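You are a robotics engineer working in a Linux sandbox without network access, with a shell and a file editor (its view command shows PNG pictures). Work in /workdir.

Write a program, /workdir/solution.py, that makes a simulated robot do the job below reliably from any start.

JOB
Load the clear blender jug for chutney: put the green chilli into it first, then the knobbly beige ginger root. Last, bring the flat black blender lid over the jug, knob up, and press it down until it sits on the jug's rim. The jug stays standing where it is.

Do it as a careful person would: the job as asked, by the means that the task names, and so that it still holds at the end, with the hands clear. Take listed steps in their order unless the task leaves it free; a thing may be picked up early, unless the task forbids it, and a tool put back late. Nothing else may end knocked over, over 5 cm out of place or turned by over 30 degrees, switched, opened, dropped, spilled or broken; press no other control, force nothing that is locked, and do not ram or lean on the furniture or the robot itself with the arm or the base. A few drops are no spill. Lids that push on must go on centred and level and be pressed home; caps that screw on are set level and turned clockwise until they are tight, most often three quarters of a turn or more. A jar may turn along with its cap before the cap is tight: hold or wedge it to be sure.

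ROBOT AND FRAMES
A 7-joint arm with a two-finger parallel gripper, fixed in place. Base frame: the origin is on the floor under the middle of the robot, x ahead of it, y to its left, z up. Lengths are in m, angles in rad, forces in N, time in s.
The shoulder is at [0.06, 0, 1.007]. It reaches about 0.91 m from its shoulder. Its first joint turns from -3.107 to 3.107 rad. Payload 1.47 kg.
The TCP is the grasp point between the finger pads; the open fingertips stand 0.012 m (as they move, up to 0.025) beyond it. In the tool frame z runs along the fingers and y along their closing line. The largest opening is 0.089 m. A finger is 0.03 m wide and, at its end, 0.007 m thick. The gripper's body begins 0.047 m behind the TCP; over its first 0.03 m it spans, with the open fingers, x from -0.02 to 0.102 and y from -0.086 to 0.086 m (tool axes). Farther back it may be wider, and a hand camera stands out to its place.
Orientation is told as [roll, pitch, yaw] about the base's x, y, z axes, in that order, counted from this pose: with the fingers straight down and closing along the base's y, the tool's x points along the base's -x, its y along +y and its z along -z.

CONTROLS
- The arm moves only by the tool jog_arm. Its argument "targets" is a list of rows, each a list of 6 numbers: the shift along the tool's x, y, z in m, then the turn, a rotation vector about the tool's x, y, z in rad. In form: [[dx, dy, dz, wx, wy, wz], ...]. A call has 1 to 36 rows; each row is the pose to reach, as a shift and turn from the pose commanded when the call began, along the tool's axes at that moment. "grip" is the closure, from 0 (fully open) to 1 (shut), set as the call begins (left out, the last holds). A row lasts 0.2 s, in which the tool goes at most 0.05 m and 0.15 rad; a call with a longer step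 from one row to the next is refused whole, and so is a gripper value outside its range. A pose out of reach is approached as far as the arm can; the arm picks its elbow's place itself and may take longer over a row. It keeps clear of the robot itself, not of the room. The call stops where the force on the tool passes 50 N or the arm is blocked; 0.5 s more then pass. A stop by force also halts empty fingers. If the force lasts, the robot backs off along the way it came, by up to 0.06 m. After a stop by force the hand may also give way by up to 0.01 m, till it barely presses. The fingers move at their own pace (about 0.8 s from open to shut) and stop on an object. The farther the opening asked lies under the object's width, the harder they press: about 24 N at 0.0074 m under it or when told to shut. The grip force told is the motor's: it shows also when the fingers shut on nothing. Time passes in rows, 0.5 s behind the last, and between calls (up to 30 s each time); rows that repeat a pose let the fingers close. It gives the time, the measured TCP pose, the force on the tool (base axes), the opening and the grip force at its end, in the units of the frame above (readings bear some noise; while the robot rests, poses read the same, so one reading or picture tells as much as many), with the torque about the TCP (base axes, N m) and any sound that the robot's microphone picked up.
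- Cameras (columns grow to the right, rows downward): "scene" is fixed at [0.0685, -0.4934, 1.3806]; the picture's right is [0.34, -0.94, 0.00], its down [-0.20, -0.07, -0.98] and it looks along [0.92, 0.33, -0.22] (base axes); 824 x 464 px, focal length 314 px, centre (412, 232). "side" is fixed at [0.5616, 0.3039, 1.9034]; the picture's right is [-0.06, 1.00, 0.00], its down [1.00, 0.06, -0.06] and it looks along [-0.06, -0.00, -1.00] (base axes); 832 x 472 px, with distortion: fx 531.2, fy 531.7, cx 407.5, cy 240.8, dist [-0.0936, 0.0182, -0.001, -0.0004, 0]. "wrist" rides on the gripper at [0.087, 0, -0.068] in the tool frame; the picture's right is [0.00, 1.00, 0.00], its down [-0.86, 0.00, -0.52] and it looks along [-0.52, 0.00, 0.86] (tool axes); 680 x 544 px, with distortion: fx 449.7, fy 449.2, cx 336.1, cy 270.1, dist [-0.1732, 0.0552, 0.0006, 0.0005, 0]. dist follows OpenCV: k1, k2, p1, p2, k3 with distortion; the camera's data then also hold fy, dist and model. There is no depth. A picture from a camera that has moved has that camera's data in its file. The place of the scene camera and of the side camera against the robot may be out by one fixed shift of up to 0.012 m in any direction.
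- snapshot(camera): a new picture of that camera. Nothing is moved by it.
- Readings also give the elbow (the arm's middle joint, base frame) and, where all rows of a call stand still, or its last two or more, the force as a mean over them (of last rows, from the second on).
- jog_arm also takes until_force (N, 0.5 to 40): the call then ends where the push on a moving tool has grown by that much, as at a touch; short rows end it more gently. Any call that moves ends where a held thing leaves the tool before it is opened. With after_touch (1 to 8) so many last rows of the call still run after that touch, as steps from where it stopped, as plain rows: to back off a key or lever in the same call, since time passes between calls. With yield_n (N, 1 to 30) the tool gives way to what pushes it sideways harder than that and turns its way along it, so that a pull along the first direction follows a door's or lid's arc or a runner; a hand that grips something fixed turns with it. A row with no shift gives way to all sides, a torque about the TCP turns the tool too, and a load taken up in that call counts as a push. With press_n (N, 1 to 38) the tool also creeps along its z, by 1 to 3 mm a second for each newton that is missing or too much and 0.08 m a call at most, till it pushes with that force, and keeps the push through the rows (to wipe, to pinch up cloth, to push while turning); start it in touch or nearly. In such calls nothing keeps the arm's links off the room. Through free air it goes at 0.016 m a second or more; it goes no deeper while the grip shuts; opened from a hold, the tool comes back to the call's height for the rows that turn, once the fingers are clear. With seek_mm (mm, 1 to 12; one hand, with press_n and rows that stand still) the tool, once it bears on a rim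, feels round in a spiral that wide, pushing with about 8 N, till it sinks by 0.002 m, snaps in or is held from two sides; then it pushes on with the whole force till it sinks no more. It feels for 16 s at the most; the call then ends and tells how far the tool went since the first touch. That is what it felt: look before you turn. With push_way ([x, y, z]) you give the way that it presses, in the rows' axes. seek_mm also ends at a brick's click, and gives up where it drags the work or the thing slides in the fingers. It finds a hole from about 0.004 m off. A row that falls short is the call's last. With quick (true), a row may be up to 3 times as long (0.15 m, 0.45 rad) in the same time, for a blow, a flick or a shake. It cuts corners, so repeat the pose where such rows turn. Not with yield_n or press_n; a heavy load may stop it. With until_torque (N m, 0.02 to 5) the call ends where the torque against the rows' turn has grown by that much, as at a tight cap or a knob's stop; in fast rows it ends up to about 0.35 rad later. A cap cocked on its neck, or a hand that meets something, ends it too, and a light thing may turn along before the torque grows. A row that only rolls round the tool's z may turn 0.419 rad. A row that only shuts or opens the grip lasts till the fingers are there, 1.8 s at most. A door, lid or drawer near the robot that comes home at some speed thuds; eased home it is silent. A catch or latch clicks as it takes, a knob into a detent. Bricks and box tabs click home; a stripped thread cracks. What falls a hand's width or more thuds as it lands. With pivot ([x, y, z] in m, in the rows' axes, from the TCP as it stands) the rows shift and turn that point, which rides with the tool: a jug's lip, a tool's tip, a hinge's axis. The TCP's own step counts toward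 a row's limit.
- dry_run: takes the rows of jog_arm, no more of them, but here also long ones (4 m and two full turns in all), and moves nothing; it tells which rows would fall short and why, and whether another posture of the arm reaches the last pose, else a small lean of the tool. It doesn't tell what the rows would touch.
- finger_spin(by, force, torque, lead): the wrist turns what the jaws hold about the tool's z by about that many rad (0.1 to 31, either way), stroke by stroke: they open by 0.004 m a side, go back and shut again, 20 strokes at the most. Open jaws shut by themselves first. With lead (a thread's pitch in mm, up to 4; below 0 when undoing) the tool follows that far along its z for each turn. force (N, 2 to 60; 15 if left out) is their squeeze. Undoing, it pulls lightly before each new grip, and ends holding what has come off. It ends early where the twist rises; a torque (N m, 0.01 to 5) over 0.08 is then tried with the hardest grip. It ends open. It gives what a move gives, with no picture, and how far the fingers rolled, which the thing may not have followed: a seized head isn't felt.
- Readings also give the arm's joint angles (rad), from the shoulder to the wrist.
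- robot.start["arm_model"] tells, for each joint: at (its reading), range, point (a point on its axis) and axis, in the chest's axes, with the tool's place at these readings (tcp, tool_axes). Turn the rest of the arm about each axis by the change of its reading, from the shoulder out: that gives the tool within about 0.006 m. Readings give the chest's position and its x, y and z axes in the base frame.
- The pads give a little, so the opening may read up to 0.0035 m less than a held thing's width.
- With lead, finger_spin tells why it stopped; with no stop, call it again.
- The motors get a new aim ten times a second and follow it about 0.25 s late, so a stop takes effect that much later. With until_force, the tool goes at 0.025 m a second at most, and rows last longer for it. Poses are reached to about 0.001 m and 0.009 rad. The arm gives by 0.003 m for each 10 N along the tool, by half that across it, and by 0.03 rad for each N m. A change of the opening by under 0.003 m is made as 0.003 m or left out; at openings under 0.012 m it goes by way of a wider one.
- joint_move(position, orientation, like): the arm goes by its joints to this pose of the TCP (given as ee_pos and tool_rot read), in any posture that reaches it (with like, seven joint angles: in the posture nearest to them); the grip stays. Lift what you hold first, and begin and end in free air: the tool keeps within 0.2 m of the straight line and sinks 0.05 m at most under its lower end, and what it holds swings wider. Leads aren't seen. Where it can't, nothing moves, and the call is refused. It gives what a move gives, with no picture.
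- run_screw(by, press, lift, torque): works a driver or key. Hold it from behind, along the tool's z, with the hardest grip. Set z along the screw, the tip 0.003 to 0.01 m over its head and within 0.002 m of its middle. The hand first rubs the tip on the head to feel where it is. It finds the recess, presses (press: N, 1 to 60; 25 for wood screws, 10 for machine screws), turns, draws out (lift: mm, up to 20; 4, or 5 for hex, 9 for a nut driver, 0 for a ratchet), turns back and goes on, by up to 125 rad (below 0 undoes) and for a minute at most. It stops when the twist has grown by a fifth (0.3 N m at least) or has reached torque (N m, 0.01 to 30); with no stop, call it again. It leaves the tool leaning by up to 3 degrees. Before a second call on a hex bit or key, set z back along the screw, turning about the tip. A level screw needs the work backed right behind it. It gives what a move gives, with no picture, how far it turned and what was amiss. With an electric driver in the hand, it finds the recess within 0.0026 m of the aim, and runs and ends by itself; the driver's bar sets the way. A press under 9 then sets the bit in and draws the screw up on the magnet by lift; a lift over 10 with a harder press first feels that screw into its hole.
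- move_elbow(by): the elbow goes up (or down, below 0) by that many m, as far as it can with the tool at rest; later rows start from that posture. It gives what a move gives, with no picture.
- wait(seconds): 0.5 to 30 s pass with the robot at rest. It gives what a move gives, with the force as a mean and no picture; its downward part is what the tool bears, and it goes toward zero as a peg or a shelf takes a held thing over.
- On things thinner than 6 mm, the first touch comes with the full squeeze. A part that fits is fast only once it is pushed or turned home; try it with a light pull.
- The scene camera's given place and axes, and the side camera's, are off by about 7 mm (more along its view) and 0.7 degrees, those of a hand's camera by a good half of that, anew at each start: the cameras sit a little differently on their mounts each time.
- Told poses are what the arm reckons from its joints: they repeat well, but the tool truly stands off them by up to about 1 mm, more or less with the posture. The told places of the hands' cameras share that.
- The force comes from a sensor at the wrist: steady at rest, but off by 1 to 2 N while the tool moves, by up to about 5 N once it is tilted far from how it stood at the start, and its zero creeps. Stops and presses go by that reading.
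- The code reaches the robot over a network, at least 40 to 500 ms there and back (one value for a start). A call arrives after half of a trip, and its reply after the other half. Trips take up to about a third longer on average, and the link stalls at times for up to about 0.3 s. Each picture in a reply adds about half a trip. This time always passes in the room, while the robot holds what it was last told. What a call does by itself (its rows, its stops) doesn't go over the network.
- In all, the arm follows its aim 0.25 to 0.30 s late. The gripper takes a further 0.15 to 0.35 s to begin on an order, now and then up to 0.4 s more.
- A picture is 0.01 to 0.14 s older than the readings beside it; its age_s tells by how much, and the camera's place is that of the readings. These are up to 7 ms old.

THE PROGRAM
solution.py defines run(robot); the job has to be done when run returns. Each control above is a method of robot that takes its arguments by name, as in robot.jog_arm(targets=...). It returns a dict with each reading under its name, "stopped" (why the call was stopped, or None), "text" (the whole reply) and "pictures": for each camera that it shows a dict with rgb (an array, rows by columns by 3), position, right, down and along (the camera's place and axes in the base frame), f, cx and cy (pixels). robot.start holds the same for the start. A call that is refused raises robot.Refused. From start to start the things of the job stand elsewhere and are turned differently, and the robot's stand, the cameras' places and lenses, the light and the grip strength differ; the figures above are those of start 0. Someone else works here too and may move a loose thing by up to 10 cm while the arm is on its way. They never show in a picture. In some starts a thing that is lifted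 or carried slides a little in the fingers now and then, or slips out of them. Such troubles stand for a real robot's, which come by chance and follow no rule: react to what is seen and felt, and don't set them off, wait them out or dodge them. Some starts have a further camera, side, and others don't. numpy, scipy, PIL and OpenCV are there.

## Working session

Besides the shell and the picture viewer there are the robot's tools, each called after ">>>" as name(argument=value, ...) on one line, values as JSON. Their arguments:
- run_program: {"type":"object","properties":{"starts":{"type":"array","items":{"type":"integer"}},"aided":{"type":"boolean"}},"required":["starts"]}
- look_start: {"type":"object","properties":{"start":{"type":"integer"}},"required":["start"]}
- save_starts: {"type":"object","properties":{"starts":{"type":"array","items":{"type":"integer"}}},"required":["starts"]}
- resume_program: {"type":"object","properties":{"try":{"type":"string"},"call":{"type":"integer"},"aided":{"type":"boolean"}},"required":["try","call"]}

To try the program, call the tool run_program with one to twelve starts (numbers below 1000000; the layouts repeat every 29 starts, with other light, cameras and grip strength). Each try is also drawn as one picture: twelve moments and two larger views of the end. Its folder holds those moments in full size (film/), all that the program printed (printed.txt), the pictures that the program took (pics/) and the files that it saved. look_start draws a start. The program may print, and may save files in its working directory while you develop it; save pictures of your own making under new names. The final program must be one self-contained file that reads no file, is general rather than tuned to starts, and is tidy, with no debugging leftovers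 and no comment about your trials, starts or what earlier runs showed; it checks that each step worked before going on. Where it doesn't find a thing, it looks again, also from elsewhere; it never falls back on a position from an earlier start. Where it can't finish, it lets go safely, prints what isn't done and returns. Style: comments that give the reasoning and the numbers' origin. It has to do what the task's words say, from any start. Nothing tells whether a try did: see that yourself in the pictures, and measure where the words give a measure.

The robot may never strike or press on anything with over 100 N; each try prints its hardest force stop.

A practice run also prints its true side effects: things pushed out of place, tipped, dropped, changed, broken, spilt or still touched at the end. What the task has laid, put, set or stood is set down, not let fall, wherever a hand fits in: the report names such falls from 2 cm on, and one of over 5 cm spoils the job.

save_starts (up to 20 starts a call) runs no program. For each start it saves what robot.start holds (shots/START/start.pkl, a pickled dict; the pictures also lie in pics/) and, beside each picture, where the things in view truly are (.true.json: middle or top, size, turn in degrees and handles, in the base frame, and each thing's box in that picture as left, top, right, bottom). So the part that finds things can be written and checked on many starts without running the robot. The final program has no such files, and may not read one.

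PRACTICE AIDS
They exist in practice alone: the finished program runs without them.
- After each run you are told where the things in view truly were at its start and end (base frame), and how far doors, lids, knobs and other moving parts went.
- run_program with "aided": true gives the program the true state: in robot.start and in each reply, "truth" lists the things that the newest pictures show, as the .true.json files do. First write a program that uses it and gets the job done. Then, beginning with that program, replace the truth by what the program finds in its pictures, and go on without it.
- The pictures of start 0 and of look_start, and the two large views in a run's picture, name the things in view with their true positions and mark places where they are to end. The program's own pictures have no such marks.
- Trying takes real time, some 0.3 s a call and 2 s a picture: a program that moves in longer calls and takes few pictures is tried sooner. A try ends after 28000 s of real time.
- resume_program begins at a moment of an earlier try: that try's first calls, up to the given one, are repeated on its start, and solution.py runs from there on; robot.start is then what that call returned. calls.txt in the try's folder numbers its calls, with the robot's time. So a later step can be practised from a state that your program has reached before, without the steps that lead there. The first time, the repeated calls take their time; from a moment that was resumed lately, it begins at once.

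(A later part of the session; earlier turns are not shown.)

```bash
cd /workdir && cp dev/core_v9.py solution.py && sed -n 330,720p dev/core.py
```

```text
    x = np.zeros(7)
    heights, reach, miss, _ = meet(x)
    heights = heights[(abs(miss) < 0.015) & (reach > 0.15) & (reach < 0.9)]    # not floor, not hand
    if len(heights) < 100:
        raise Setback("no worktop shows in the pictures")
    x[6] = heights[np.argmax([(abs(heights - z) < 0.008).sum() for z in heights])]
    for tolerance in (0.015, 0.006, 0.003, 0.002):
        _, reach, miss, apart = meet(x)
        level = np.linalg.norm(apart, axis=1) < tolerance
        other = ~level & (abs(miss) < tolerance) & (reach > 0.15) & (reach < 1.6)

        def errors(y):
            # Each in units of its spread: half a pixel, one pixel, and the mount's described error.
            _, _, missed, split = meet(y)
            return np.r_[split[level].ravel() / 0.0007, missed[other] / (0.002 * reach[other]),
                         y[:3] / 0.005, y[3:6] / 0.003]

        x = least_squares(errors, x, loss="soft_l1", x_scale=0.005).x
    if level.sum() < 60:
        raise Setback("the camera's calibration doesn't settle")
    return x[:6], x[6]


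def map_worktop(views, top, centre, home, low_things):
    """The worktop's front edge, as lines for inset(), and the points round the centre, from 0.05 m
    to the stove's height, where something may stand.

    Space is free where a camera looked through it onto the worktop's speckle as a second view
    shows it too, into the outline of a low thing, or onto the floor between the worktop and home.
    """
    half, cell = 0.66, 0.0015
    grid, speckle, valids = plan_grid(centre, half, cell), [], []
    for view in views:
        plan, valid = view.plan(view.log, grid, top)
        fine = cv2.GaussianBlur(plan, (0, 0), 0.7) - cv2.GaussianBlur(plan, (0, 0), 3)
        speckle.append(fine / np.sqrt(cv2.GaussianBlur(fine * fine, (0, 0), 4) + 0.004 ** 2) * valid)
        valids.append(valid[2::4, 2::4])
    grid, cell = grid[2::4, 2::4], 4 * cell
    bare = np.zeros((len(views),) + grid.shape[:2], bool)
    for (i, a), (j, b) in itertools.combinations(enumerate(speckle), 2):
        if np.linalg.norm(views[i].at - views[j].at) < 0.06:
            continue                            # from one place, everything looks alike
        # Bare worktop correlates by about 0.8, anything else by under 0.4.
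        alike = cv2.GaussianBlur(cv2.resize(a * b, grid.shape[1::-1], interpolation=cv2.INTER_AREA), (0, 0), 1.7)
        bare[[i, j]] |= ndimage.binary_opening(alike > 0.5, iterations=2)
    # Chance likenesses make patches of a few cm^2; those of over 50 cm^2 are worktop.
    patches, _ = ndimage.label(bare.any(0))
    worktop = (patches > 0) & (np.bincount(patches.ravel())[patches] * cell ** 2 > 50e-4)
    if not worktop.any():
        raise Setback("no bare worktop shows in the pictures")
    sides = ConvexHull(grid[worktop]).equations
    edge = sides[sides @ np.r_[home[:2], 1] > 0]
    floor = inset(edge, grid) < 0.02
    known = floor | np.any([inset(ConvexHull(thing[:, :2]).equations, grid) > 0 for thing in low_things], 0)
    # Thin utensils, with what they hide, leave strips of up to 0.06 m in the masks.
    clear = [bridged(b | known, 0.063 / cell) * v for b, v in zip(bare, valids)]
    near, points = grid[~floor], []
    for height in np.arange(0.05, STOVE + 0.001, 0.01):
        free = np.zeros(len(near), bool)
        for view, mask in zip(views, clear):
            behind = view.at[:2] + (near - view.at[:2]) / (1 - height / (view.at[2] - top))
            free |= ndimage.map_coordinates(mask, ((behind - grid[0, 0]) / cell).T[::-1], order=0) > 0
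        points.append(at_height(near[~free], top + height))
    return edge, np.vstack(points)


def inset(edge, points):
    """How far points lie behind the lines of a convex edge."""
    return -(points[..., :2] @ edge[:, :2].T + edge[:, 2]).max(-1)


def ring_match(views, rings, feet, normals=UP, blur=0):
    """For each foot: the summed edge agreement along the rings, and how many views' worth of them
    was visible."""
    feet = np.atleast_2d(feet)
    normals = np.broadcast_to(normals, feet.shape)
    total, seen, whole = np.zeros(len(feet)), np.zeros(len(feet)), sum(ring[2] for ring in rings)
    for (radius, height, weight), view in itertools.product(rings, views):
        pixels = view.project(circles(feet, normals, radius, height))
        tangents = np.roll(pixels, -1, 1) - np.roll(pixels, 1, 1)
        total += weight / whole * view.agreement(pixels, tangents, blur).mean(1)
        seen += weight / whole * view.sees(pixels).mean(1)
    return total, seen


def ring_refine(views, rings, foot, normal=UP):
    """The best foot within 4 mm on the same level, its match (0.6 to 0.8 for the thing itself,
    under 0.35 for anything else) and the share of the rings seen."""
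    feet = foot + np.mgrid[-10:11, -10:11, 0:1].reshape(3, -1).T * 0.0004
    total, seen = ring_match(views, rings, feet, normal)
    weight, best = np.maximum(total - 0.75 * total.max(), 0) + 1e-12, total.argmax()
    # The added 0.1 keeps a scrap of a ring from passing for the whole thing.
    return weight @ feet / weight.sum(), total[best] / (seen[best] + 0.1), seen[best]


def ring_search(views, rings, centre, half):
    """The foot of the upright thing with these rings on the centre's level, or None."""
    cell = 0.0015                               # about a pixel from the survey's height
    grid = plan_grid(centre, half + 0.075, cell)
    total, seen = np.zeros((2,) + grid.shape[:2], np.float32)
    for radius, height, weight in rings:
        size = int(radius / cell) + 2
        y, x = np.mgrid[-size:size + 1, -size:size + 1].astype(np.float32)
        square = x * x + y * y + 1e-6
        ring = np.exp(-0.5 * ((np.sqrt(square) - radius / cell) / 0.6) ** 2)
        ring *= weight / sum(r[2] for r in rings) / ring.sum()
        sums = np.zeros((3,) + grid.shape[:2], np.float32)
        for view in views:
            plan, valid = view.plan(view.log, grid, centre[2] + height)
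            sums += np.array([*edge_field(plan, 0.015, valid), valid], np.float32)
        parts = [cv2.filter2D(part, -1, ring * kernel, borderType=cv2.BORDER_CONSTANT)
                 for part, kernel in zip(sums, ((x * x - y * y) / square, 2 * x * y / square, 1))]
        total, seen = total + parts[0] + parts[1], seen + parts[2]
    score, found = total / (seen + 0.5), []
    for _ in range(3):
        row, column = np.unravel_index(score.argmax(), score.shape)
        foot, match, share = ring_refine(views, rings, np.r_[grid[row, column], centre[2]])
        if match > 0.42 and share > 0.35:
            found.append((match * share / (share + 0.5), foot))
        cv2.circle(score, (int(column), int(row)), 12, -1, -1)
    return max(found, key=lambda f: f[0])[1] if found else None


def handle_direction(views, foot):
    """The compass direction in which both flanks of the handle's tube show best."""
    angles = np.radians(np.arange(0, 360, 2.0))
    line = handle_line(foot, angles)
    along = np.gradient(line, axis=1)
    total, seen = 0, 0
    for view, side in itertools.product(views, (-1, 1)):
        across = np.cross(along, line - view.at)
        flank = line + side * HANDLE_TUBE * across / np.linalg.norm(across, axis=-1, keepdims=True)
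        pixels = view.project(flank)
        total = total + view.agreement(pixels, view.project(flank + along) - pixels).mean(1)
        seen = seen + view.sees(pixels).mean(1)
    return angles[np.argmax(total / (seen + 1))]


def find_lid(views, centre, half):
    """The foot of a lid that lies on the centre's level, or partly on a utensil, or None."""
    for rise in (0, 0.005, 0.01, 0.015):
        foot = ring_search(views, LID_RINGS, centre + rise * UP, half)
        if foot is not None:
            return foot
    return None


def lid_outline(foot):
    """The worktop that the lid and its shadow hide in a slanting view."""
    return circles(foot[None], UP[None], LID_RADIUS + 0.012, 0, 24)[0]


def fit_lid(views, foot, normal, shift, tilt):
    """The lid's foot, normal and match near a guess that may be off by so much shift and tilt.

    A random search that narrows in on the best matches, first in blurred pictures, where an edge
    draws from farther off.
    """
    random = np.random.default_rng(0)
    u = np.cross(normal, [0.6, 0.8, 0.0])
    u /= np.linalg.norm(u)
    sideways = np.array([u, np.cross(normal, u)])
    # The lid is varied about the middle of its edge, so that shift and tilt hardly mix.
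    edge = LID_RINGS[0][1]

    def lids(x):
        normals = normal + x[:, 3:] @ sideways
        normals /= np.linalg.norm(normals, axis=1, keepdims=True)
        return foot + edge * (normal - normals) + x[:, :3], normals

    spread = np.array([shift] * 3 + [tilt] * 2) / 2
    mean, cover = np.zeros(5), np.diag(spread ** 2)
    for blur in (4, 4, 4, 2, 2, 2, 0, 0, 0, 0, 0):
        x = random.multivariate_normal(mean, cover, 1500)
        total, seen = ring_match(views, LID_RINGS, *lids(x), blur)
        best = x[np.argsort(-total / (seen + 0.1))[:40]]
        mean, cover = best.mean(0), 2.5 * np.cov(best.T) + np.diag((spread / 200) ** 2)
    feet, normals = lids(mean[None])
    total, seen = ring_match(views, LID_RINGS, feet, normals)
    return feet[0], normals[0], total[0] / (seen[0] + 0.1)


def worktop_colour(views):
    """The colour of the dark grey that fills most of the pictures; it shows the colour cast."""
    pixels = np.vstack([v.rgb[::4, ::4][v.free[::4, ::4]] for v in views]).astype(np.float32)
    dark = pixels[pixels.mean(1) < np.percentile(pixels.mean(1), 60)]
    return np.median(dark, axis=0) + 1


def food_mask(view, name, grey):
    """Pixels of the food's colour.  Without the cast, red : green : blue is about 0.5 : 1 : 0.37
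    on the chilli and 1.2 : 1 : 0.64 on the ginger; the bounds lie halfway to grey and to wood."""
    red, green, blue = cv2.split(cv2.GaussianBlur(view.rgb, (0, 0), 0.8) / (grey / grey.mean()) + 2)
    if name == "chilli":
        return (green > 1.18 * red) & (green > 1.3 * blue) & (green > 22)
    return (red > 1.38 * blue) & (green > 1.22 * blue) & (red > 1.04 * green) & (red < 1.42 * green) & (red > 60)


def food_blobs(view, name, grey):
    """The outlines, in pixels, of the patches that have the food's colour."""
    def outlines(mask):
        mask = bridged(mask, GLOSS * view.K[0, 0] / EYE)
        found = cv2.findContours(mask, cv2.RETR_EXTERNAL, cv2.CHAIN_APPROX_NONE)[0]
        return [outline for outline in found if cv2.contourArea(outline) >= 150]

    blobs, light = [], cv2.GaussianBlur(view.rgb[..., 1], (0, 0), 0.8)
    for outline in outlines(food_mask(view, name, grey) & view.free):
        inside = cv2.drawContours(np.zeros_like(light), [outline], 0, 1, -1) > 0
        # The ginger is twice as bright as the worktop or more; oil has its hue but is dark.
        if name == "chilli" or np.median(view.rgb[inside, 0]) > 1.9 * grey[0]:
            blobs.append(outline)
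        # Its image in the stove's steel front may join it, and is half as bright as the ginger.
        bright = inside & (light > 0.6 * np.percentile(light[inside], 75))
        if name == "ginger" and bright.sum() < 0.85 * inside.sum() and light[bright].mean() > 2.5 * grey[1]:
            blobs += outlines(bright)
    return [outline[:, 0].astype(float) for outline in blobs]


class Food:
    """A food's outline on the level of its middle, from its outline in a view."""

    def __init__(self, name, view, pixels, z):
        self.name, self.view, self.pixels = name, view, pixels
        self.outline = view.on_level(pixels, z)
        moments = cv2.moments((self.outline[:, :2] * 1000).astype(np.float32))
        self.area = max(moments["m00"], 1e-6) / 1e6
        self.middle = np.array([moments["m10"] / self.area / 1e9, moments["m01"] / self.area / 1e9, z])
        self.angle = 0.5 * np.arctan2(2 * moments["mu11"], moments["mu20"] - moments["mu02"])
        self.length = np.ptp(self.outline @ compass(self.angle))
        self.whole = all(view.sees(pixels + step).all() for step in itertools.product((-3, 3), repeat=2))

    def likeness(self):
        """1 at the food's own size, 0.6 at a quarter more or less area or a sixth in length."""
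        own = FOODS[self.name]
        off = np.log(self.area / own["area"]) / 0.25, np.log(self.length / own["length"] + 1e-6) / 0.17
        return np.exp(-0.5 * np.square(off).sum())

    def core(self):
        """Points at least 2 mm inside the outline: they show the food's colour from any side."""
        polygon = (self.outline[:, :2] * 1000).astype(np.float32)
        grid = plan_grid(self.middle, 0.07, 0.003).reshape(-1, 2)
        grid = grid[[cv2.pointPolygonTest(polygon, tuple(1000 * p), True) > 2 for p in grid]]
        return at_height(grid, self.middle[2])


def find_food(views, name, grey, top, near=None, least=0.1):
    """The food on the worktop that most views agree on, as the view from most nearly above shows
    it, or None.  Things of its colour at other heights don't line up between the views."""
    z = top + FOODS[name]["thick"] / 2
    found = [Food(name, view, pixels, z) for view in views for pixels in food_blobs(view, name, grey)]
    found = [f for f in found if f.likeness() > least / 5]
    if near is not None:                        # twice as far as someone may have moved it
        found = [f for f in found if np.linalg.norm(f.middle - near) < 0.2]
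    groups = [[g for g in found if np.linalg.norm(g.middle - f.middle) < 0.025] for f in found]
    group = max(groups, key=lambda foods: sum(f.likeness() for f in foods), default=[])
    if sum(f.likeness() for f in group) < least:
        return None
    return max(group, key=lambda f: f.whole + 0.5 * f.likeness() - 3 * np.linalg.norm((f.view.at - f.middle)[:2]))


def coverage(view, food, grey):
    """How much of the food's place, as far as the view sees it, still shows the food's colour."""
    points = food.core()
    pixels = view.project(points)
    pixels = pixels[view.sees(pixels)]
    if len(pixels) < 5:
        return 0.0
    scale = view.K[0, 0] / np.linalg.norm(points - view.at, axis=1).min()
    return view.read(bridged(food_mask(view, food.name, grey), GLOSS * scale) > 0, pixels).mean()


def low_clutter(food, grey, top):
    """Points of the utensils near the food: whatever is strongly coloured, or thin and bright."""
    view, grid, level = food.view, plan_grid(food.middle, 0.15, 0.002), top + UTENSIL / 2
    plan, valid = view.plan(view.rgb, grid, level)
    plan = plan / (grey / grey.mean()) + 4
    light = cv2.GaussianBlur(plan.mean(2), (0, 0), 0.8)
    coloured = plan.max(2) > 1.6 * plan.min(2)
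    glinting = light > 1.9 * ndimage.grey_opening(light, size=9)
    own = view.plan(food_mask(view, food.name, grey).astype(np.float32), grid, level)[0] > 0.2
    patches, _ = ndimage.label((coloured | glinting) & valid & ~ndimage.binary_dilation(own, iterations=2))
    # A patch of under 1 cm^2 is a glint on the worktop or the chilli's pale stalk.
    places = grid[(patches > 0) & (np.bincount(patches.ravel())[patches] > 25)]
    return np.vstack([at_height(places, top + z) for z in np.arange(UTENSIL, 0, -0.004)])


def grips_on(food, widely):
    """Ways to pinch the food, best first: (cost, middle, direction across the pads, width).

    A good pinch touches at two points that face each other, well inside the 0.03 m wide pads,
    on a line through the food's middle of mass.  Sought widely, its ends count too.
    """
    # A slim food is swung square to the pads, so only a stout one may be taken well askew.
    grips, stout = [], food.area / food.length > 0.025
    most_turn, most_slide = 1.5 if widely and stout else 0.5, 0.06 if widely else 0.036
    for turn, slide in itertools.product(np.arange(-most_turn, most_turn + 0.05, 0.1),
                                         np.arange(-most_slide, most_slide + 0.002, 0.004)):
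        along, across = compass(food.angle + turn), compass(food.angle + turn + np.pi / 2)
        x, y = (food.outline - food.middle) @ along - slide, (food.outline - food.middle) @ across
        under, waist = abs(x) < 0.016, y[abs(x) < 0.003]
        if len(waist) < 4:
            continue
        x, y = x[under], y[under]
        left, right = x[y > y.max() - 0.0012], x[y < y.min() + 0.0012]
        width = np.ptp(y)
        skew = max(left.min() - right.max(), right.min() - left.max(), 0) / width
        outermost = max(abs(left).min(), abs(right).min())
        if np.ptp(waist) > 0.007 and width < FULL_GAP - 0.012 and skew < 0.5:
            askew = abs(turn) * (0.5 if stout and width > 0.04 else 4)
            thin = max(0.014 - np.ptp(waist), 0) / 0.002
            # A cost of 1 is as bad as a grip 0.02 m off the middle of mass.
            cost = abs(slide) / 0.02 + 4 * skew + max(outermost - 0.007, 0) / 0.008 + askew + thin
            middle = food.middle + slide * along + across * (y.max() + y.min()) / 2
            grips.append((cost, middle, food.angle + turn, width))
    # Of grips within 7 mm and 0.2 rad of each other, the best stands for all.
    distinct = []
    for grip in sorted(grips, key=lambda grip: grip[0]):
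        if all(np.linalg.norm(grip[1] - g[1]) > 0.007 or abs(grip[2] - g[2]) > 0.21 for g in distinct):
            distinct.append(grip)
    return distinct[:70 if widely else 16]


def lowered(poses, gap, width, ground):
    """Poses with the TCP at a grip's middle, shifted so that the fingertips skim the ground with the
    pads on both sides of that middle; and how far each lets the fingertips reach past it."""
    tools, lean, height = axes_of(poses), abs(poses[:, 4]) + 1e-6, poses[:, 2] - ground - SKIM
    # A leaning pad stands on a corner.  The food goes in the middle of the pad's level cut at its
    # height, which runs from one long edge to the tip's edge or to the other long edge.
    behind = height * np.tan(lean)
    cut = (np.minimum(height / np.tan(lean), 0.03 / np.cos(lean) - behind) - behind) / 2
    side = np.where(poses[:, 4] > 0, -1.0, 1.0)
    in_pad = np.c_[side * (0.015 - cut * np.cos(lean) - height * np.sin(lean)), 0 * cut,
                   tip_reach(width) + cut * np.sin(lean) - height * np.cos(lean)]
    places = poses[:, :3] - np.einsum("nij,nj->ni", tools, in_pad)
    corners = np.array([(x, y * (g / 2 + 0.007), tip_reach(g)) for g in (gap, width)
                        for x in (-0.015, 0.015) for y in (-1, 1)])
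    rise = ground + SKIM - places[:, 2] - (tools[:, 2] @ corners.T).min(1)
    places -= tools[:, :, 2] * (rise / -tools[:, 2, 2])[:, None]
    return np.c_[places, poses[:, 3:]], height - rise


def behind_food(food, angles, way, lane):
    """Poses, one for each set of angles, in which shut fingers skim the ground 6 mm behind the food,
    ready to push it this way and so far to the left of its middle; and how far each finger's slope
    hangs over its toe, the part that meets the food's flank."""
    thick, left = FOODS[food.name]["thick"], np.cross(UP, way)
    poses = np.c_[np.zeros((len(angles), 3)), angles]
    # The four edges of the shut fingers, which thicken by 1 mm in 4 on either side.
    edges = np.array([(x, y * (0.007 + up / 4), tip_reach(0) - up)
                      for x in (-0.015, 0.015) for y in (-1, 1) for up in np.arange(0, 0.04, 0.002)])
    points = edges @ axes_of(poses).transpose(0, 2, 1)
    rise = SKIM - points[..., 2].min(1)
    ahead, aside, height = points @ way, points @ left, points[..., 2] + rise[:, None]
    toe, beside = height < 0.6 * thick, height < thick + 0.003
    toe_front, front = (np.where(part, ahead, -1).max(1, keepdims=True) for part in (toe, beside))
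    leading = toe & (ahead > toe_front - 0.003)
    across = lane - (aside * leading).sum(1, keepdims=True) / leading.sum(1, keepdims=True)
    x, y = (food.outline - food.middle) @ way, (food.outline - food.middle) @ left - across
    in_lane = ((y > np.where(beside, aside, 1).min(1, keepdims=True) - 0.005)
               & (y < np.where(beside, aside, -1).max(1, keepdims=True) + 0.005))
    along = np.where(in_lane, x, 1).min(1, keepdims=True) - 0.006 - front
    poses[:, :3] = food.middle + along * way + across * left + (rise[:, None] - thick / 2) * UP
    return poses, (front - toe_front)[:, 0]


# ==== The arm ====================================================================================

class Arm:
    """Moves the hand through poses and keeps its last readings."""

    def __init__(self, robot):
        self.robot = robot
        model = robot.start["arm_model"]
        joints, tcp, along = np.array(model["point"]), np.array(model["tcp"]), np.array(model["axis"][6])
        chest = np.array(robot.start["chest axes"]).T
        self.shoulder = robot.start["chest position"] + chest @ joints[1]
        self.span = np.linalg.norm(joints[3] - joints[1]) + np.linalg.norm(joints[5] - joints[3])
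        self.wrist_back = (tcp - joints[5]) @ along
        self.wrist_aside = np.linalg.norm(tcp - joints[5] - self.wrist_back * along)
        self.note(robot.start)
        self.asked = self.gap           # the opening last asked for

    def note(self, reply):
        roll, lean, yaw = reply["tool_rot"]
        self.pose = np.r_[reply["ee_pos"], roll, lean, self.heading_at(reply["ee_pos"], yaw - np.pi)]
        self.gap, self.reply = reply["finger_gap"], reply
        return reply

    def bearing(self, point):
        return direction(self.shoulder, point)
```

```bash
cd /workdir && sed -n 720,1130p dev/core.py
```

```text
    def distance(self, points):
        return np.linalg.norm(np.asarray(points)[..., :2] - self.shoulder[:2], axis=-1)

    def heading_at(self, point, heading):
        """The last joint is in the middle of its range when the camera faces away from the robot,
        so headings are counted within half a turn of that."""
        return self.bearing(point) + wrap(heading - self.bearing(point))

    def around(self, bearing, distance, z, lean, turn=0.0):
        x, y, _ = self.shoulder + distance * compass(bearing)
        return np.array([x, y, z, 0, lean, bearing + turn])

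    def wrists(self, poses):
        """Where the wrist joint is when it lies as near to the shoulder as it can."""
        along = axes_of(poses)[..., 2]
        back = poses[..., :3] - self.wrist_back * along
        inward = self.shoulder - back
        inward = inward - along * (inward * along).sum(-1, keepdims=True)
        return back + self.wrist_aside * inward / np.linalg.norm(inward, axis=-1, keepdims=True)

    def spare_reach(self, poses):
        """How far the arm is from being stretched, or folded to under 0.28 m."""
        length = np.linalg.norm(self.wrists(poses) - self.shoulder, axis=-1)
        return np.minimum(self.span - length, length - 0.28)

    def rows(self, poses):
        tool = axes_of(self.pose)
        turns = Rotation.from_matrix(tool.T @ axes_of(poses)).as_rotvec()
        return np.c_[(poses[:, :3] - self.pose[:3]) @ tool, turns].tolist()

    def can_follow(self, way):
        reply = self.robot.dry_run(targets=self.rows(steps([self.pose, *way], 0.1, 0.3)[:36]))
        return "row" not in str(reply.get("would fall short", "")).split("(")[0]

    def follow(self, way):
        """Go through these poses in free air."""
        # Rows count from the commanded pose, which a press leaves too deep; a second go mends that.
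        for leg in (way, way[-1:]):
            poses = steps([self.pose, *leg], *ROW)
            poses = np.vstack([poses, poses[-1]])   # a row to settle in, so that pictures are sharp
            for start in range(0, len(poses), 36):
                self.note(self.robot.jog_arm(targets=self.rows(poses[start:start + 36])))
                if self.reply["stopped"]:
                    raise Setback("a move was stopped: " + self.reply["stopped"])
            if not self.misses(way[-1], 0.008):
                return
        raise Setback("the arm fell short of a pose")

    def misses(self, pose, limit):
        turn = Rotation.from_matrix(axes_of(self.pose).T @ axes_of(pose)).magnitude()
        return np.linalg.norm(self.pose[:3] - pose[:3]) > limit or turn > 10 * limit

    def settle(self, pose):
        """Take out what a long move leaves over: its rows count from a pose known to 0.009 rad."""
        for _ in range(2):
            if self.misses(pose, 0.0012):
                self.follow([pose])

    def feel(self, pose, step=0.003):
        """Creep to the pose; True if something was touched on the way.  The arm stops 0.25 s late,
        so at 3 mm a row it presses 4 mm, or about 12 N, past a touch."""
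        poses = steps([self.pose, pose], step, 0.03)
        for start in range(0, len(poses), 36):
            self.note(self.robot.jog_arm(targets=self.rows(poses[start:start + 36]), until_force=TOUCH))
            if self.reply["stopped"]:
                return True
        return False

    def nudge(self, shift):
        """Shift the commanded pose by a few mm, whatever the hand is leaning on."""
        self.note(self.robot.jog_arm(targets=self.rows(moved(self.pose, shift)[None])))

    def press_down(self, force):
        way = (axes_of(self.pose).T @ -UP).tolist()
        return self.note(self.robot.jog_arm(targets=[[0.0] * 6] * 8, press_n=force, push_way=way))

    def set_gap(self, gap):
        self.asked = float(np.clip(gap, 0, FULL_GAP))
        self.note(self.robot.jog_arm(targets=[[0.0] * 6], grip=1 - self.asked / FULL_GAP))

    def pinch(self, gap):
        """Close from this opening on until the pads press with 8 N.  The jaws' smallest step, 3 mm,
        adds 12 N at the most, so the squeeze stays under 20 N."""
        while gap > 0.002:
            self.set_gap(gap)
            if self.reply["grip_force"] > 8:
                return
            gap -= 0.0031

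    def rest(self):
        """Give fingers that have lost their load, and the load itself, a second to come to rest."""
        self.note(self.robot.wait(seconds=1.0))

    def holds(self):
        """Fingers that have lost their load go slack or shut, and no load is thinner than 6 mm."""
        return self.gap > 0.006 and self.reply["grip_force"] > 2

    def swing_to(self, pose):
        """Go to a pose by the joints, into the posture with the elbow up and the wrist unwound."""
        like = [float(self.bearing(pose)), -0.2, 0.0, 1.8, 0.0, 1.0, float(self.bearing(pose) - pose[5])]
        orientation = [float(pose[3]), float(pose[4]), float(wrap(pose[5] + np.pi))]
        try:
            self.note(self.robot.joint_move(position=pose[:3].tolist(), orientation=orientation, like=like))
        except self.robot.Refused:
            self.follow([pose])


# ==== The job ====================================================================================

class Job:
    def __init__(self, robot):
        self.robot, self.arm = robot, Arm(robot)
        self.mount = np.zeros(6)
        self.top = self.grey = None     # the worktop's height and colour
        self.views = []                 # the survey's pictures
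        self.jug = self.handle = None   # the jug's foot, and the direction of its handle
        self.jug_match = JUG_MATCH      # the match that bears out the jug's place in the next view
        self.edge = None                # the worktop's front edge
        self.tall = cKDTree(np.zeros((0, 3)))   # points of the tall things on the worktop
        self.places = {}                # where the loose things were last seen
        self.low_things = []            # their outlines, wherever they hid the worktop in a picture
        self.load = None                # spheres of the held thing, in the tool frame
        self.load_name = None
        self.lid_in_hand = None         # the held lid's foot and normal, in the tool frame
        self.taken_at = None            # the pose and the opening with which it was taken

    # ---- Moving clear of things -----------------------------------------------------------------

    def spheres(self, poses, gap):
        """The hand, its load and the wrist joint at these poses: middles and radii."""
        poses = np.atleast_2d(poses)
        body = hand_spheres(gap) if self.load is None else np.vstack([hand_spheres(gap), self.load])
        middles = poses[:, None, :3] + body[:, :3] @ axes_of(poses).transpose(0, 2, 1)
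        return np.concatenate([middles, self.arm.wrists(poses)[:, None]], 1), np.r_[body[:, 3], 0.07]

    def from_jug(self, points, hollow=False):
        """How far points are from the jug and its handle.  A hollow jug may be reached into."""
        local = points - self.jug
        out = np.hypot(local[..., 0], local[..., 1]) - np.interp(local[..., 2], *JUG_WALL)
        out = abs(out + 0.002) - 0.002 if hollow else out
        clear = beside_and_over(out, local[..., 2] - JUG_HEIGHT)
        for point in handle_line(self.jug, self.handle, 14):
            clear = np.minimum(clear, np.linalg.norm(points - point, axis=-1) - HANDLE_TUBE - 0.002)
        return clear

    def from_things(self, points, hollow=False, lid=True):
        """How far points are from the jug and the lid."""
        clear = self.from_jug(points, hollow)
        if lid and "lid" in self.places:
            local = points - self.places["lid"]
            out = np.hypot(local[..., 0], local[..., 1]) - LID_RADIUS
            clear = np.minimum(clear, beside_and_over(out, local[..., 2] - LID_HEIGHT))
        return clear

    def room(self, poses, gap, hollow=False, lid=True):
        """Per pose, the hand's clearance from the jug and the lid."""
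        points, radii = self.spheres(poses, gap)
        if self.jug is None:
            return points[..., 2].min(1) - (self.top + JUG_HEIGHT)
        return (self.from_things(points, hollow, lid) - radii).min(1)

    def intrusion(self, poses, gap, obstacles, margin):
        """Per pose, how far the hand comes within the margin of a tree of obstacle points."""
        points, radii = self.spheres(poses, gap)
        depths = [margin + r - obstacles.query(points[:, radii == r], distance_upper_bound=margin + r)[0].min(1)
                  for r in np.unique(radii)]
        return np.maximum(np.max(depths, axis=0), 0)

    def map_round(self, place, views):
        """Map the worktop between a place and the jug, from the survey and views from above it."""
        self.edge, tall = map_worktop([*self.views, *views], self.top, (place + self.jug) / 2, self.arm.shoulder,
                                      self.low_things)
        self.tall = cKDTree(tall[self.from_jug(tall) > 0.03])     # the jug is known better

    def from_tall(self, places):
        """How far places on the worktop are from the tall things, at the height of the hand's body."""
        return self.tall.query(at_height(places[..., :2], self.top + 0.09))[0]

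    def crowding(self, places):
        """How ill a food lies there for being picked up: 1 for each 0.02 m that an open, upright hand
        lacks from the jug, the lid, the tall things, the worktop's edge or the end of the arm's reach."""
        lacks = [0.17 - np.linalg.norm((places - self.jug)[..., :2], axis=-1), 0.11 - self.from_tall(places),
                 0.07 - inset(self.edge, places), self.arm.distance(places) - 0.74]
        if "lid" in self.places:
            lacks.append(0.14 - np.linalg.norm((places - self.places["lid"])[..., :2], axis=-1))
        return np.maximum(lacks, 0).sum(0) / 0.02

    def raised(self, pose, height):
        """The pose raised until all of the hand and its load is so high over the worktop."""
        points, radii = self.spheres(pose, self.arm.gap)
        return moved(pose, UP * max(self.top + height - (points[0, :, 2] - radii).min(), 0))

    def lifted(self, pose):
        """The pose raised to pass over the jug, and drawn in as far as the arm's reach asks."""
        pose = self.raised(pose, JUG_HEIGHT + 0.04)
        while self.arm.spare_reach(pose) < 0.006 and self.arm.distance(pose) > 0.55:
            pose = moved(pose, -0.005 * compass(self.arm.bearing(pose)))
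        return pose

    def clearances(self, way):
        """The least clearance along a way from the jug and the lid, and from other tall things; zero
        if it leaves the arm's reach.  Its ends may lie close to something: what counts there is only
        that it gets clear as it goes, by 1 mm in 10."""
        poses = np.vstack([way[0], steps(way, 0.012, 0.06)])
        if self.arm.spare_reach(poses[1:]).min() < min(0.003, self.arm.spare_reach(way[0]) - 0.001):
            return np.zeros(2)
        gap = self.arm.gap
        clear = np.array([self.room(poses, gap), 0.02 - self.intrusion(poses, gap, self.tall, 0.02)])
        gone = np.r_[0, np.linalg.norm(np.diff(poses[:, :3], axis=0), axis=1).cumsum()]
        enough = np.minimum(clear[:, :1] + 0.1 * gone, clear[:, -1:] + 0.1 * (gone[-1] - gone)) - 0.002
        return np.minimum(np.where(clear < enough, clear, np.inf).min(1), MARGINS)

    def ways(self, start, goal):
        """Ways between two poses, simple ones first, then detours at random for cramped places."""
        back, ahead = backed(start, 0.08), backed(goal, 0.08)
        yield from ([goal], [self.lifted(start), goal], [self.lifted(goal), goal],
                    [self.lifted(start), self.lifted(goal), goal],
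                    [back, self.lifted(back), goal], [self.lifted(start), self.lifted(ahead), ahead, goal],
                    [back, self.lifted(back), self.lifted(ahead), ahead, goal])
        random = np.random.default_rng(0)

        def detour(pose):
            """From a low pose a little aside, then up, leaning so that the arm reaches there."""
            if pose[2] > self.top + JUG_HEIGHT:
                return []
            aside = pose + random.uniform([-0.06, -0.06, 0, 0, 0, -0.3], [0.06, 0.06, 0.1, 0, 0.3, 0.3])
            lean, heading = random.uniform([-0.2, 0], [0.9, 1])
            return [aside, self.lifted(np.r_[aside[:3], 0, lean, start[5] + heading * (goal[5] - start[5])])]

        for _ in range(60):
            yield [*detour(start), *detour(goal)[::-1], goal]

    def route(self, start, goal):
        """The simplest way that keeps the margins; failing that the best one, or None if that comes
        within 5 mm of the jug."""
        rated = []
        for way in self.ways(start, goal):
            clear = self.clearances([start, *way])
            if (clear >= MARGINS).all():
                return way
            if clear[0] > 0.005:
                rated.append((clear.sum(), way))
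        return max(rated, key=lambda option: option[0])[1] if rated else None

    def hazard(self, way):
        """A measure of the harm if the load fell on this way: over the worktop's edge, where the
        arm can't reach it, or onto the lid.  Things bounce by about a quarter of their fall."""
        poses = steps(way, *ROW)
        margin = inset(self.edge, poses)
        if "lid" in self.places:
            margin = np.minimum(margin, np.linalg.norm(poses[:, :2] - self.places["lid"][:2], axis=1) - 0.03)
        bounce = 0.01 + 0.22 * (poses[:, 2] - self.top)
        # The first term makes every row high up count a little, wherever it is.
        return (6 * bounce ** 2 + np.exp(-0.5 * (np.maximum(margin, 0) / bounce) ** 2)).sum()

    def low_route(self, goal):
        """A way for the load that stays just over the utensils till it is beside the jug, and rises
        where a fall would do the least harm.  None if no such way beats rising on the spot."""
        arm = self.arm
        start = self.raised(arm.pose, UTENSIL + 0.022)
        rise = UP * (self.raised(start, JUG_HEIGHT + 0.04)[2] - start[2])
        begin, ways = (np.linalg.norm(start[:2] - self.jug[:2]), direction(self.jug, start), start[5]), []
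        for out, swing, heading in itertools.product((0.13, 0.16, 0.19, 0.22), np.linspace(-1.6, 1.6, 17),
                                                     (start[5], goal[5])):
            # The low part curves round the jug.
            low = [np.r_[(self.jug + r * compass(a))[:2], start[2:5], h]
                   for r, a, h in np.linspace(begin, (out, begin[1] + swing, heading), 4)]
            ways.append([arm.pose, *low, moved(low[-1], rise)])
        hazards = np.array([self.hazard([*way, goal]) for way in ways])
        for k in np.argsort(hazards)[:(hazards < self.hazard([arm.pose, moved(start, rise), goal])).sum()]:
            rest = (self.clearances(ways[k]) >= MARGINS).all() and self.route(ways[k][-1], goal)
            if rest and arm.can_follow(ways[k][1:] + rest):
                return ways[k][1:] + rest
        return None

    def go(self, goal):
        """Move to a pose clear of things, and make sure that a load has come along."""
        arm = self.arm
        carrying_up = self.load is not None and arm.pose[2] < self.top + JUG_HEIGHT < goal[2]
        way = (carrying_up and self.low_route(goal)) or self.route(arm.pose, goal)
        if way is None:
            raise Setback("there is no clear way for the hand")
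        arm.follow(way)
        self.check_hold()

    def check_hold(self):
        if self.load is None:
            return
        if self.arm.reply["grip_force"] < 5:        # a tapered thing has slid toward its thin end
            self.arm.pinch(self.arm.asked - 0.0031)
        if not self.arm.holds():
            raise Setback("the %s slipped out of the fingers" % self.load_name)

    # ---- Looking --------------------------------------------------------------------------------

    def snap(self, hide_load=True):
        arm = self.arm
        view = View(self.robot.snapshot(camera="wrist")["pictures"]["wrist"], arm.pose, arm.gap, self.mount)
        if self.load is not None and hide_load:
            skin = np.vstack([self.load[:, :3] + way * self.load[:, 3:] for way in (*np.eye(3), *-np.eye(3))])
            view.hide(arm.pose[:3] + skin @ axes_of(arm.pose).T)
        return view

    def clear_sight(self):
        """Open empty fingers out of the picture's middle.  They need free air for that."""
        if self.load is None and self.arm.asked < FULL_GAP:
            self.arm.set_gap(FULL_GAP)

    def look_at(self, point, back=0.0, aside=0.0, height=EYE):
        """A view of a point from so high over the worktop, and as nearly so far toward the robot
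        and to the left as the arm reaches.  The point is put a little above the picture's middle,
        where the fingers don't cover it."""
        bearing = self.arm.bearing(point)
        ahead, left = compass(bearing), compass(bearing + np.pi / 2)
        for short in back + np.array(sorted(np.arange(-0.2, 0.4, 0.02), key=abs)):
            eye = np.r_[point[:2], self.top + height] - short * ahead + aside * left
            pose = np.r_[eye, 0, CAMERA_TILT + np.arctan2(short, eye[2] - point[2]) - 0.06, bearing]
            pose = moved(pose, -axes_of(pose) @ CAMERA)
            if self.arm.spare_reach(pose) > 0.015:
                break
        self.go(pose)
        self.clear_sight()
        # Move by move the elbow drifts sideways, till the first joint meets its limit.
        if self.load is None and abs(self.arm.reply["joint angles"][2]) > 0.4:
            self.arm.swing_to(pose)
        return self.snap()

    def look_round(self, point):
        """Views of a point from above and from two sides, for what one view leaves open."""
        return [self.look_at(point, back, aside, 0.46) for back, aside in ((0, 0), (0.08, 0.1), (0.08, -0.1))]

    def sweep(self, bearings, lean=0.62):
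        """Pictures along an arc at the height at which the hand starts; from there each takes in
        0.8 by 0.6 m of a worktop, the outer half of the arm's reach."""
        views = []
        for bearing in bearings:
            self.arm.swing_to(self.arm.around(bearing, 0.48, self.arm.shoulder[2] + 0.22, lean))
            views.append(self.snap())
        return views

    def survey(self, shift):
        """Calibrate the camera and find the jug, the lid and the foods; shift turns all bearings."""
        arm, low = self.arm, self.arm.shoulder[2] + 0.135
        arm.set_gap(FULL_GAP)
        # The worktop runs along the robot's front and left side.
        views = self.sweep(np.array([1.65, 1.25, 0.8, 0.35, -0.1]) + shift)
        # Views from three other sides tell a turn of the camera's mount from a shift.
        for pose in (arm.around(0.3 + shift, 0.52, low, 0.1, -1.5), arm.around(0.6 + shift, 0.38, low, 0.9),
                     arm.around(0.95 + shift, 0.5, low, 0.1, 1.5)):
            arm.follow([pose])
            views.append(self.snap())
        self.mount, self.top = calibrate(views)
        for view in views:
            view.remount(self.mount)
        self.views, self.grey = views, worktop_colour(views)
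        for name in ("jug", "lid", *FOODS):
            place = self.spot(name, views)
            if place is not None:
                self.places[name] = place
        if "jug" in self.places:
            self.jug = self.places.pop("jug")
            self.handle = handle_direction(views, self.jug)
        else:
            self.find_jug()

    def get_ready(self):
        """Survey, and do it over if that fails."""
        for shift in (0, 0.2, -0.2):
            try:
                return self.survey(shift)
            except Setback as setback:
                print(setback)
        raise GiveUp("the worktop couldn't be surveyed")

    def spot(self, name, views):
        """Where these views show the thing on the worktop, or None."""
        if name in FOODS:
            food = find_food(views, name, self.grey, self.top)
            self.low_things += [food.outline] if food else []
            return food and food.middle
        eyes = np.array([view.at[:2] for view in views])
        middle, half = np.r_[(eyes.min(0) + eyes.max(0)) / 2, self.top], np.ptp(eyes, axis=0).max() / 2 + 0.3
        if name == "jug":
            return ring_search(views, JUG_RINGS, middle, half)
        foot = find_lid(views, middle, half)
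        self.low_things += [] if foot is None else [lid_outline(foot)]
        return foot

    def search(self, name):
        """Look for a lost thing, first along the worktop, then all round and farther out."""
        print("looking for the", name)
        self.arm.follow([self.lifted(self.arm.pose)])
        self.clear_sight()
        # The pictures of one sweep overlap by about half.
        for bearings, lean in (((-0.2, 0.2, 0.6, 1.0, 1.4, 1.8), 0.62), (np.linspace(2.0, -1.2, 9), 0.8)):
            place = self.spot(name, self.sweep(bearings, lean))
            if place is not None:
                return place
        raise GiveUp("the %s is nowhere to be seen" % name)

    def find_jug(self):
        """Find the jug and its handle anew, from three sides."""
        near, self.jug = self.jug, None
        for _ in range(2):
            near = self.search("jug") if near is None else near
            views = self.look_round(near)
            near = ring_search(views, JUG_RINGS, near, 0.2)
            if near is not None:
                self.jug, self.handle = near, handle_direction(views, near)
                return
```

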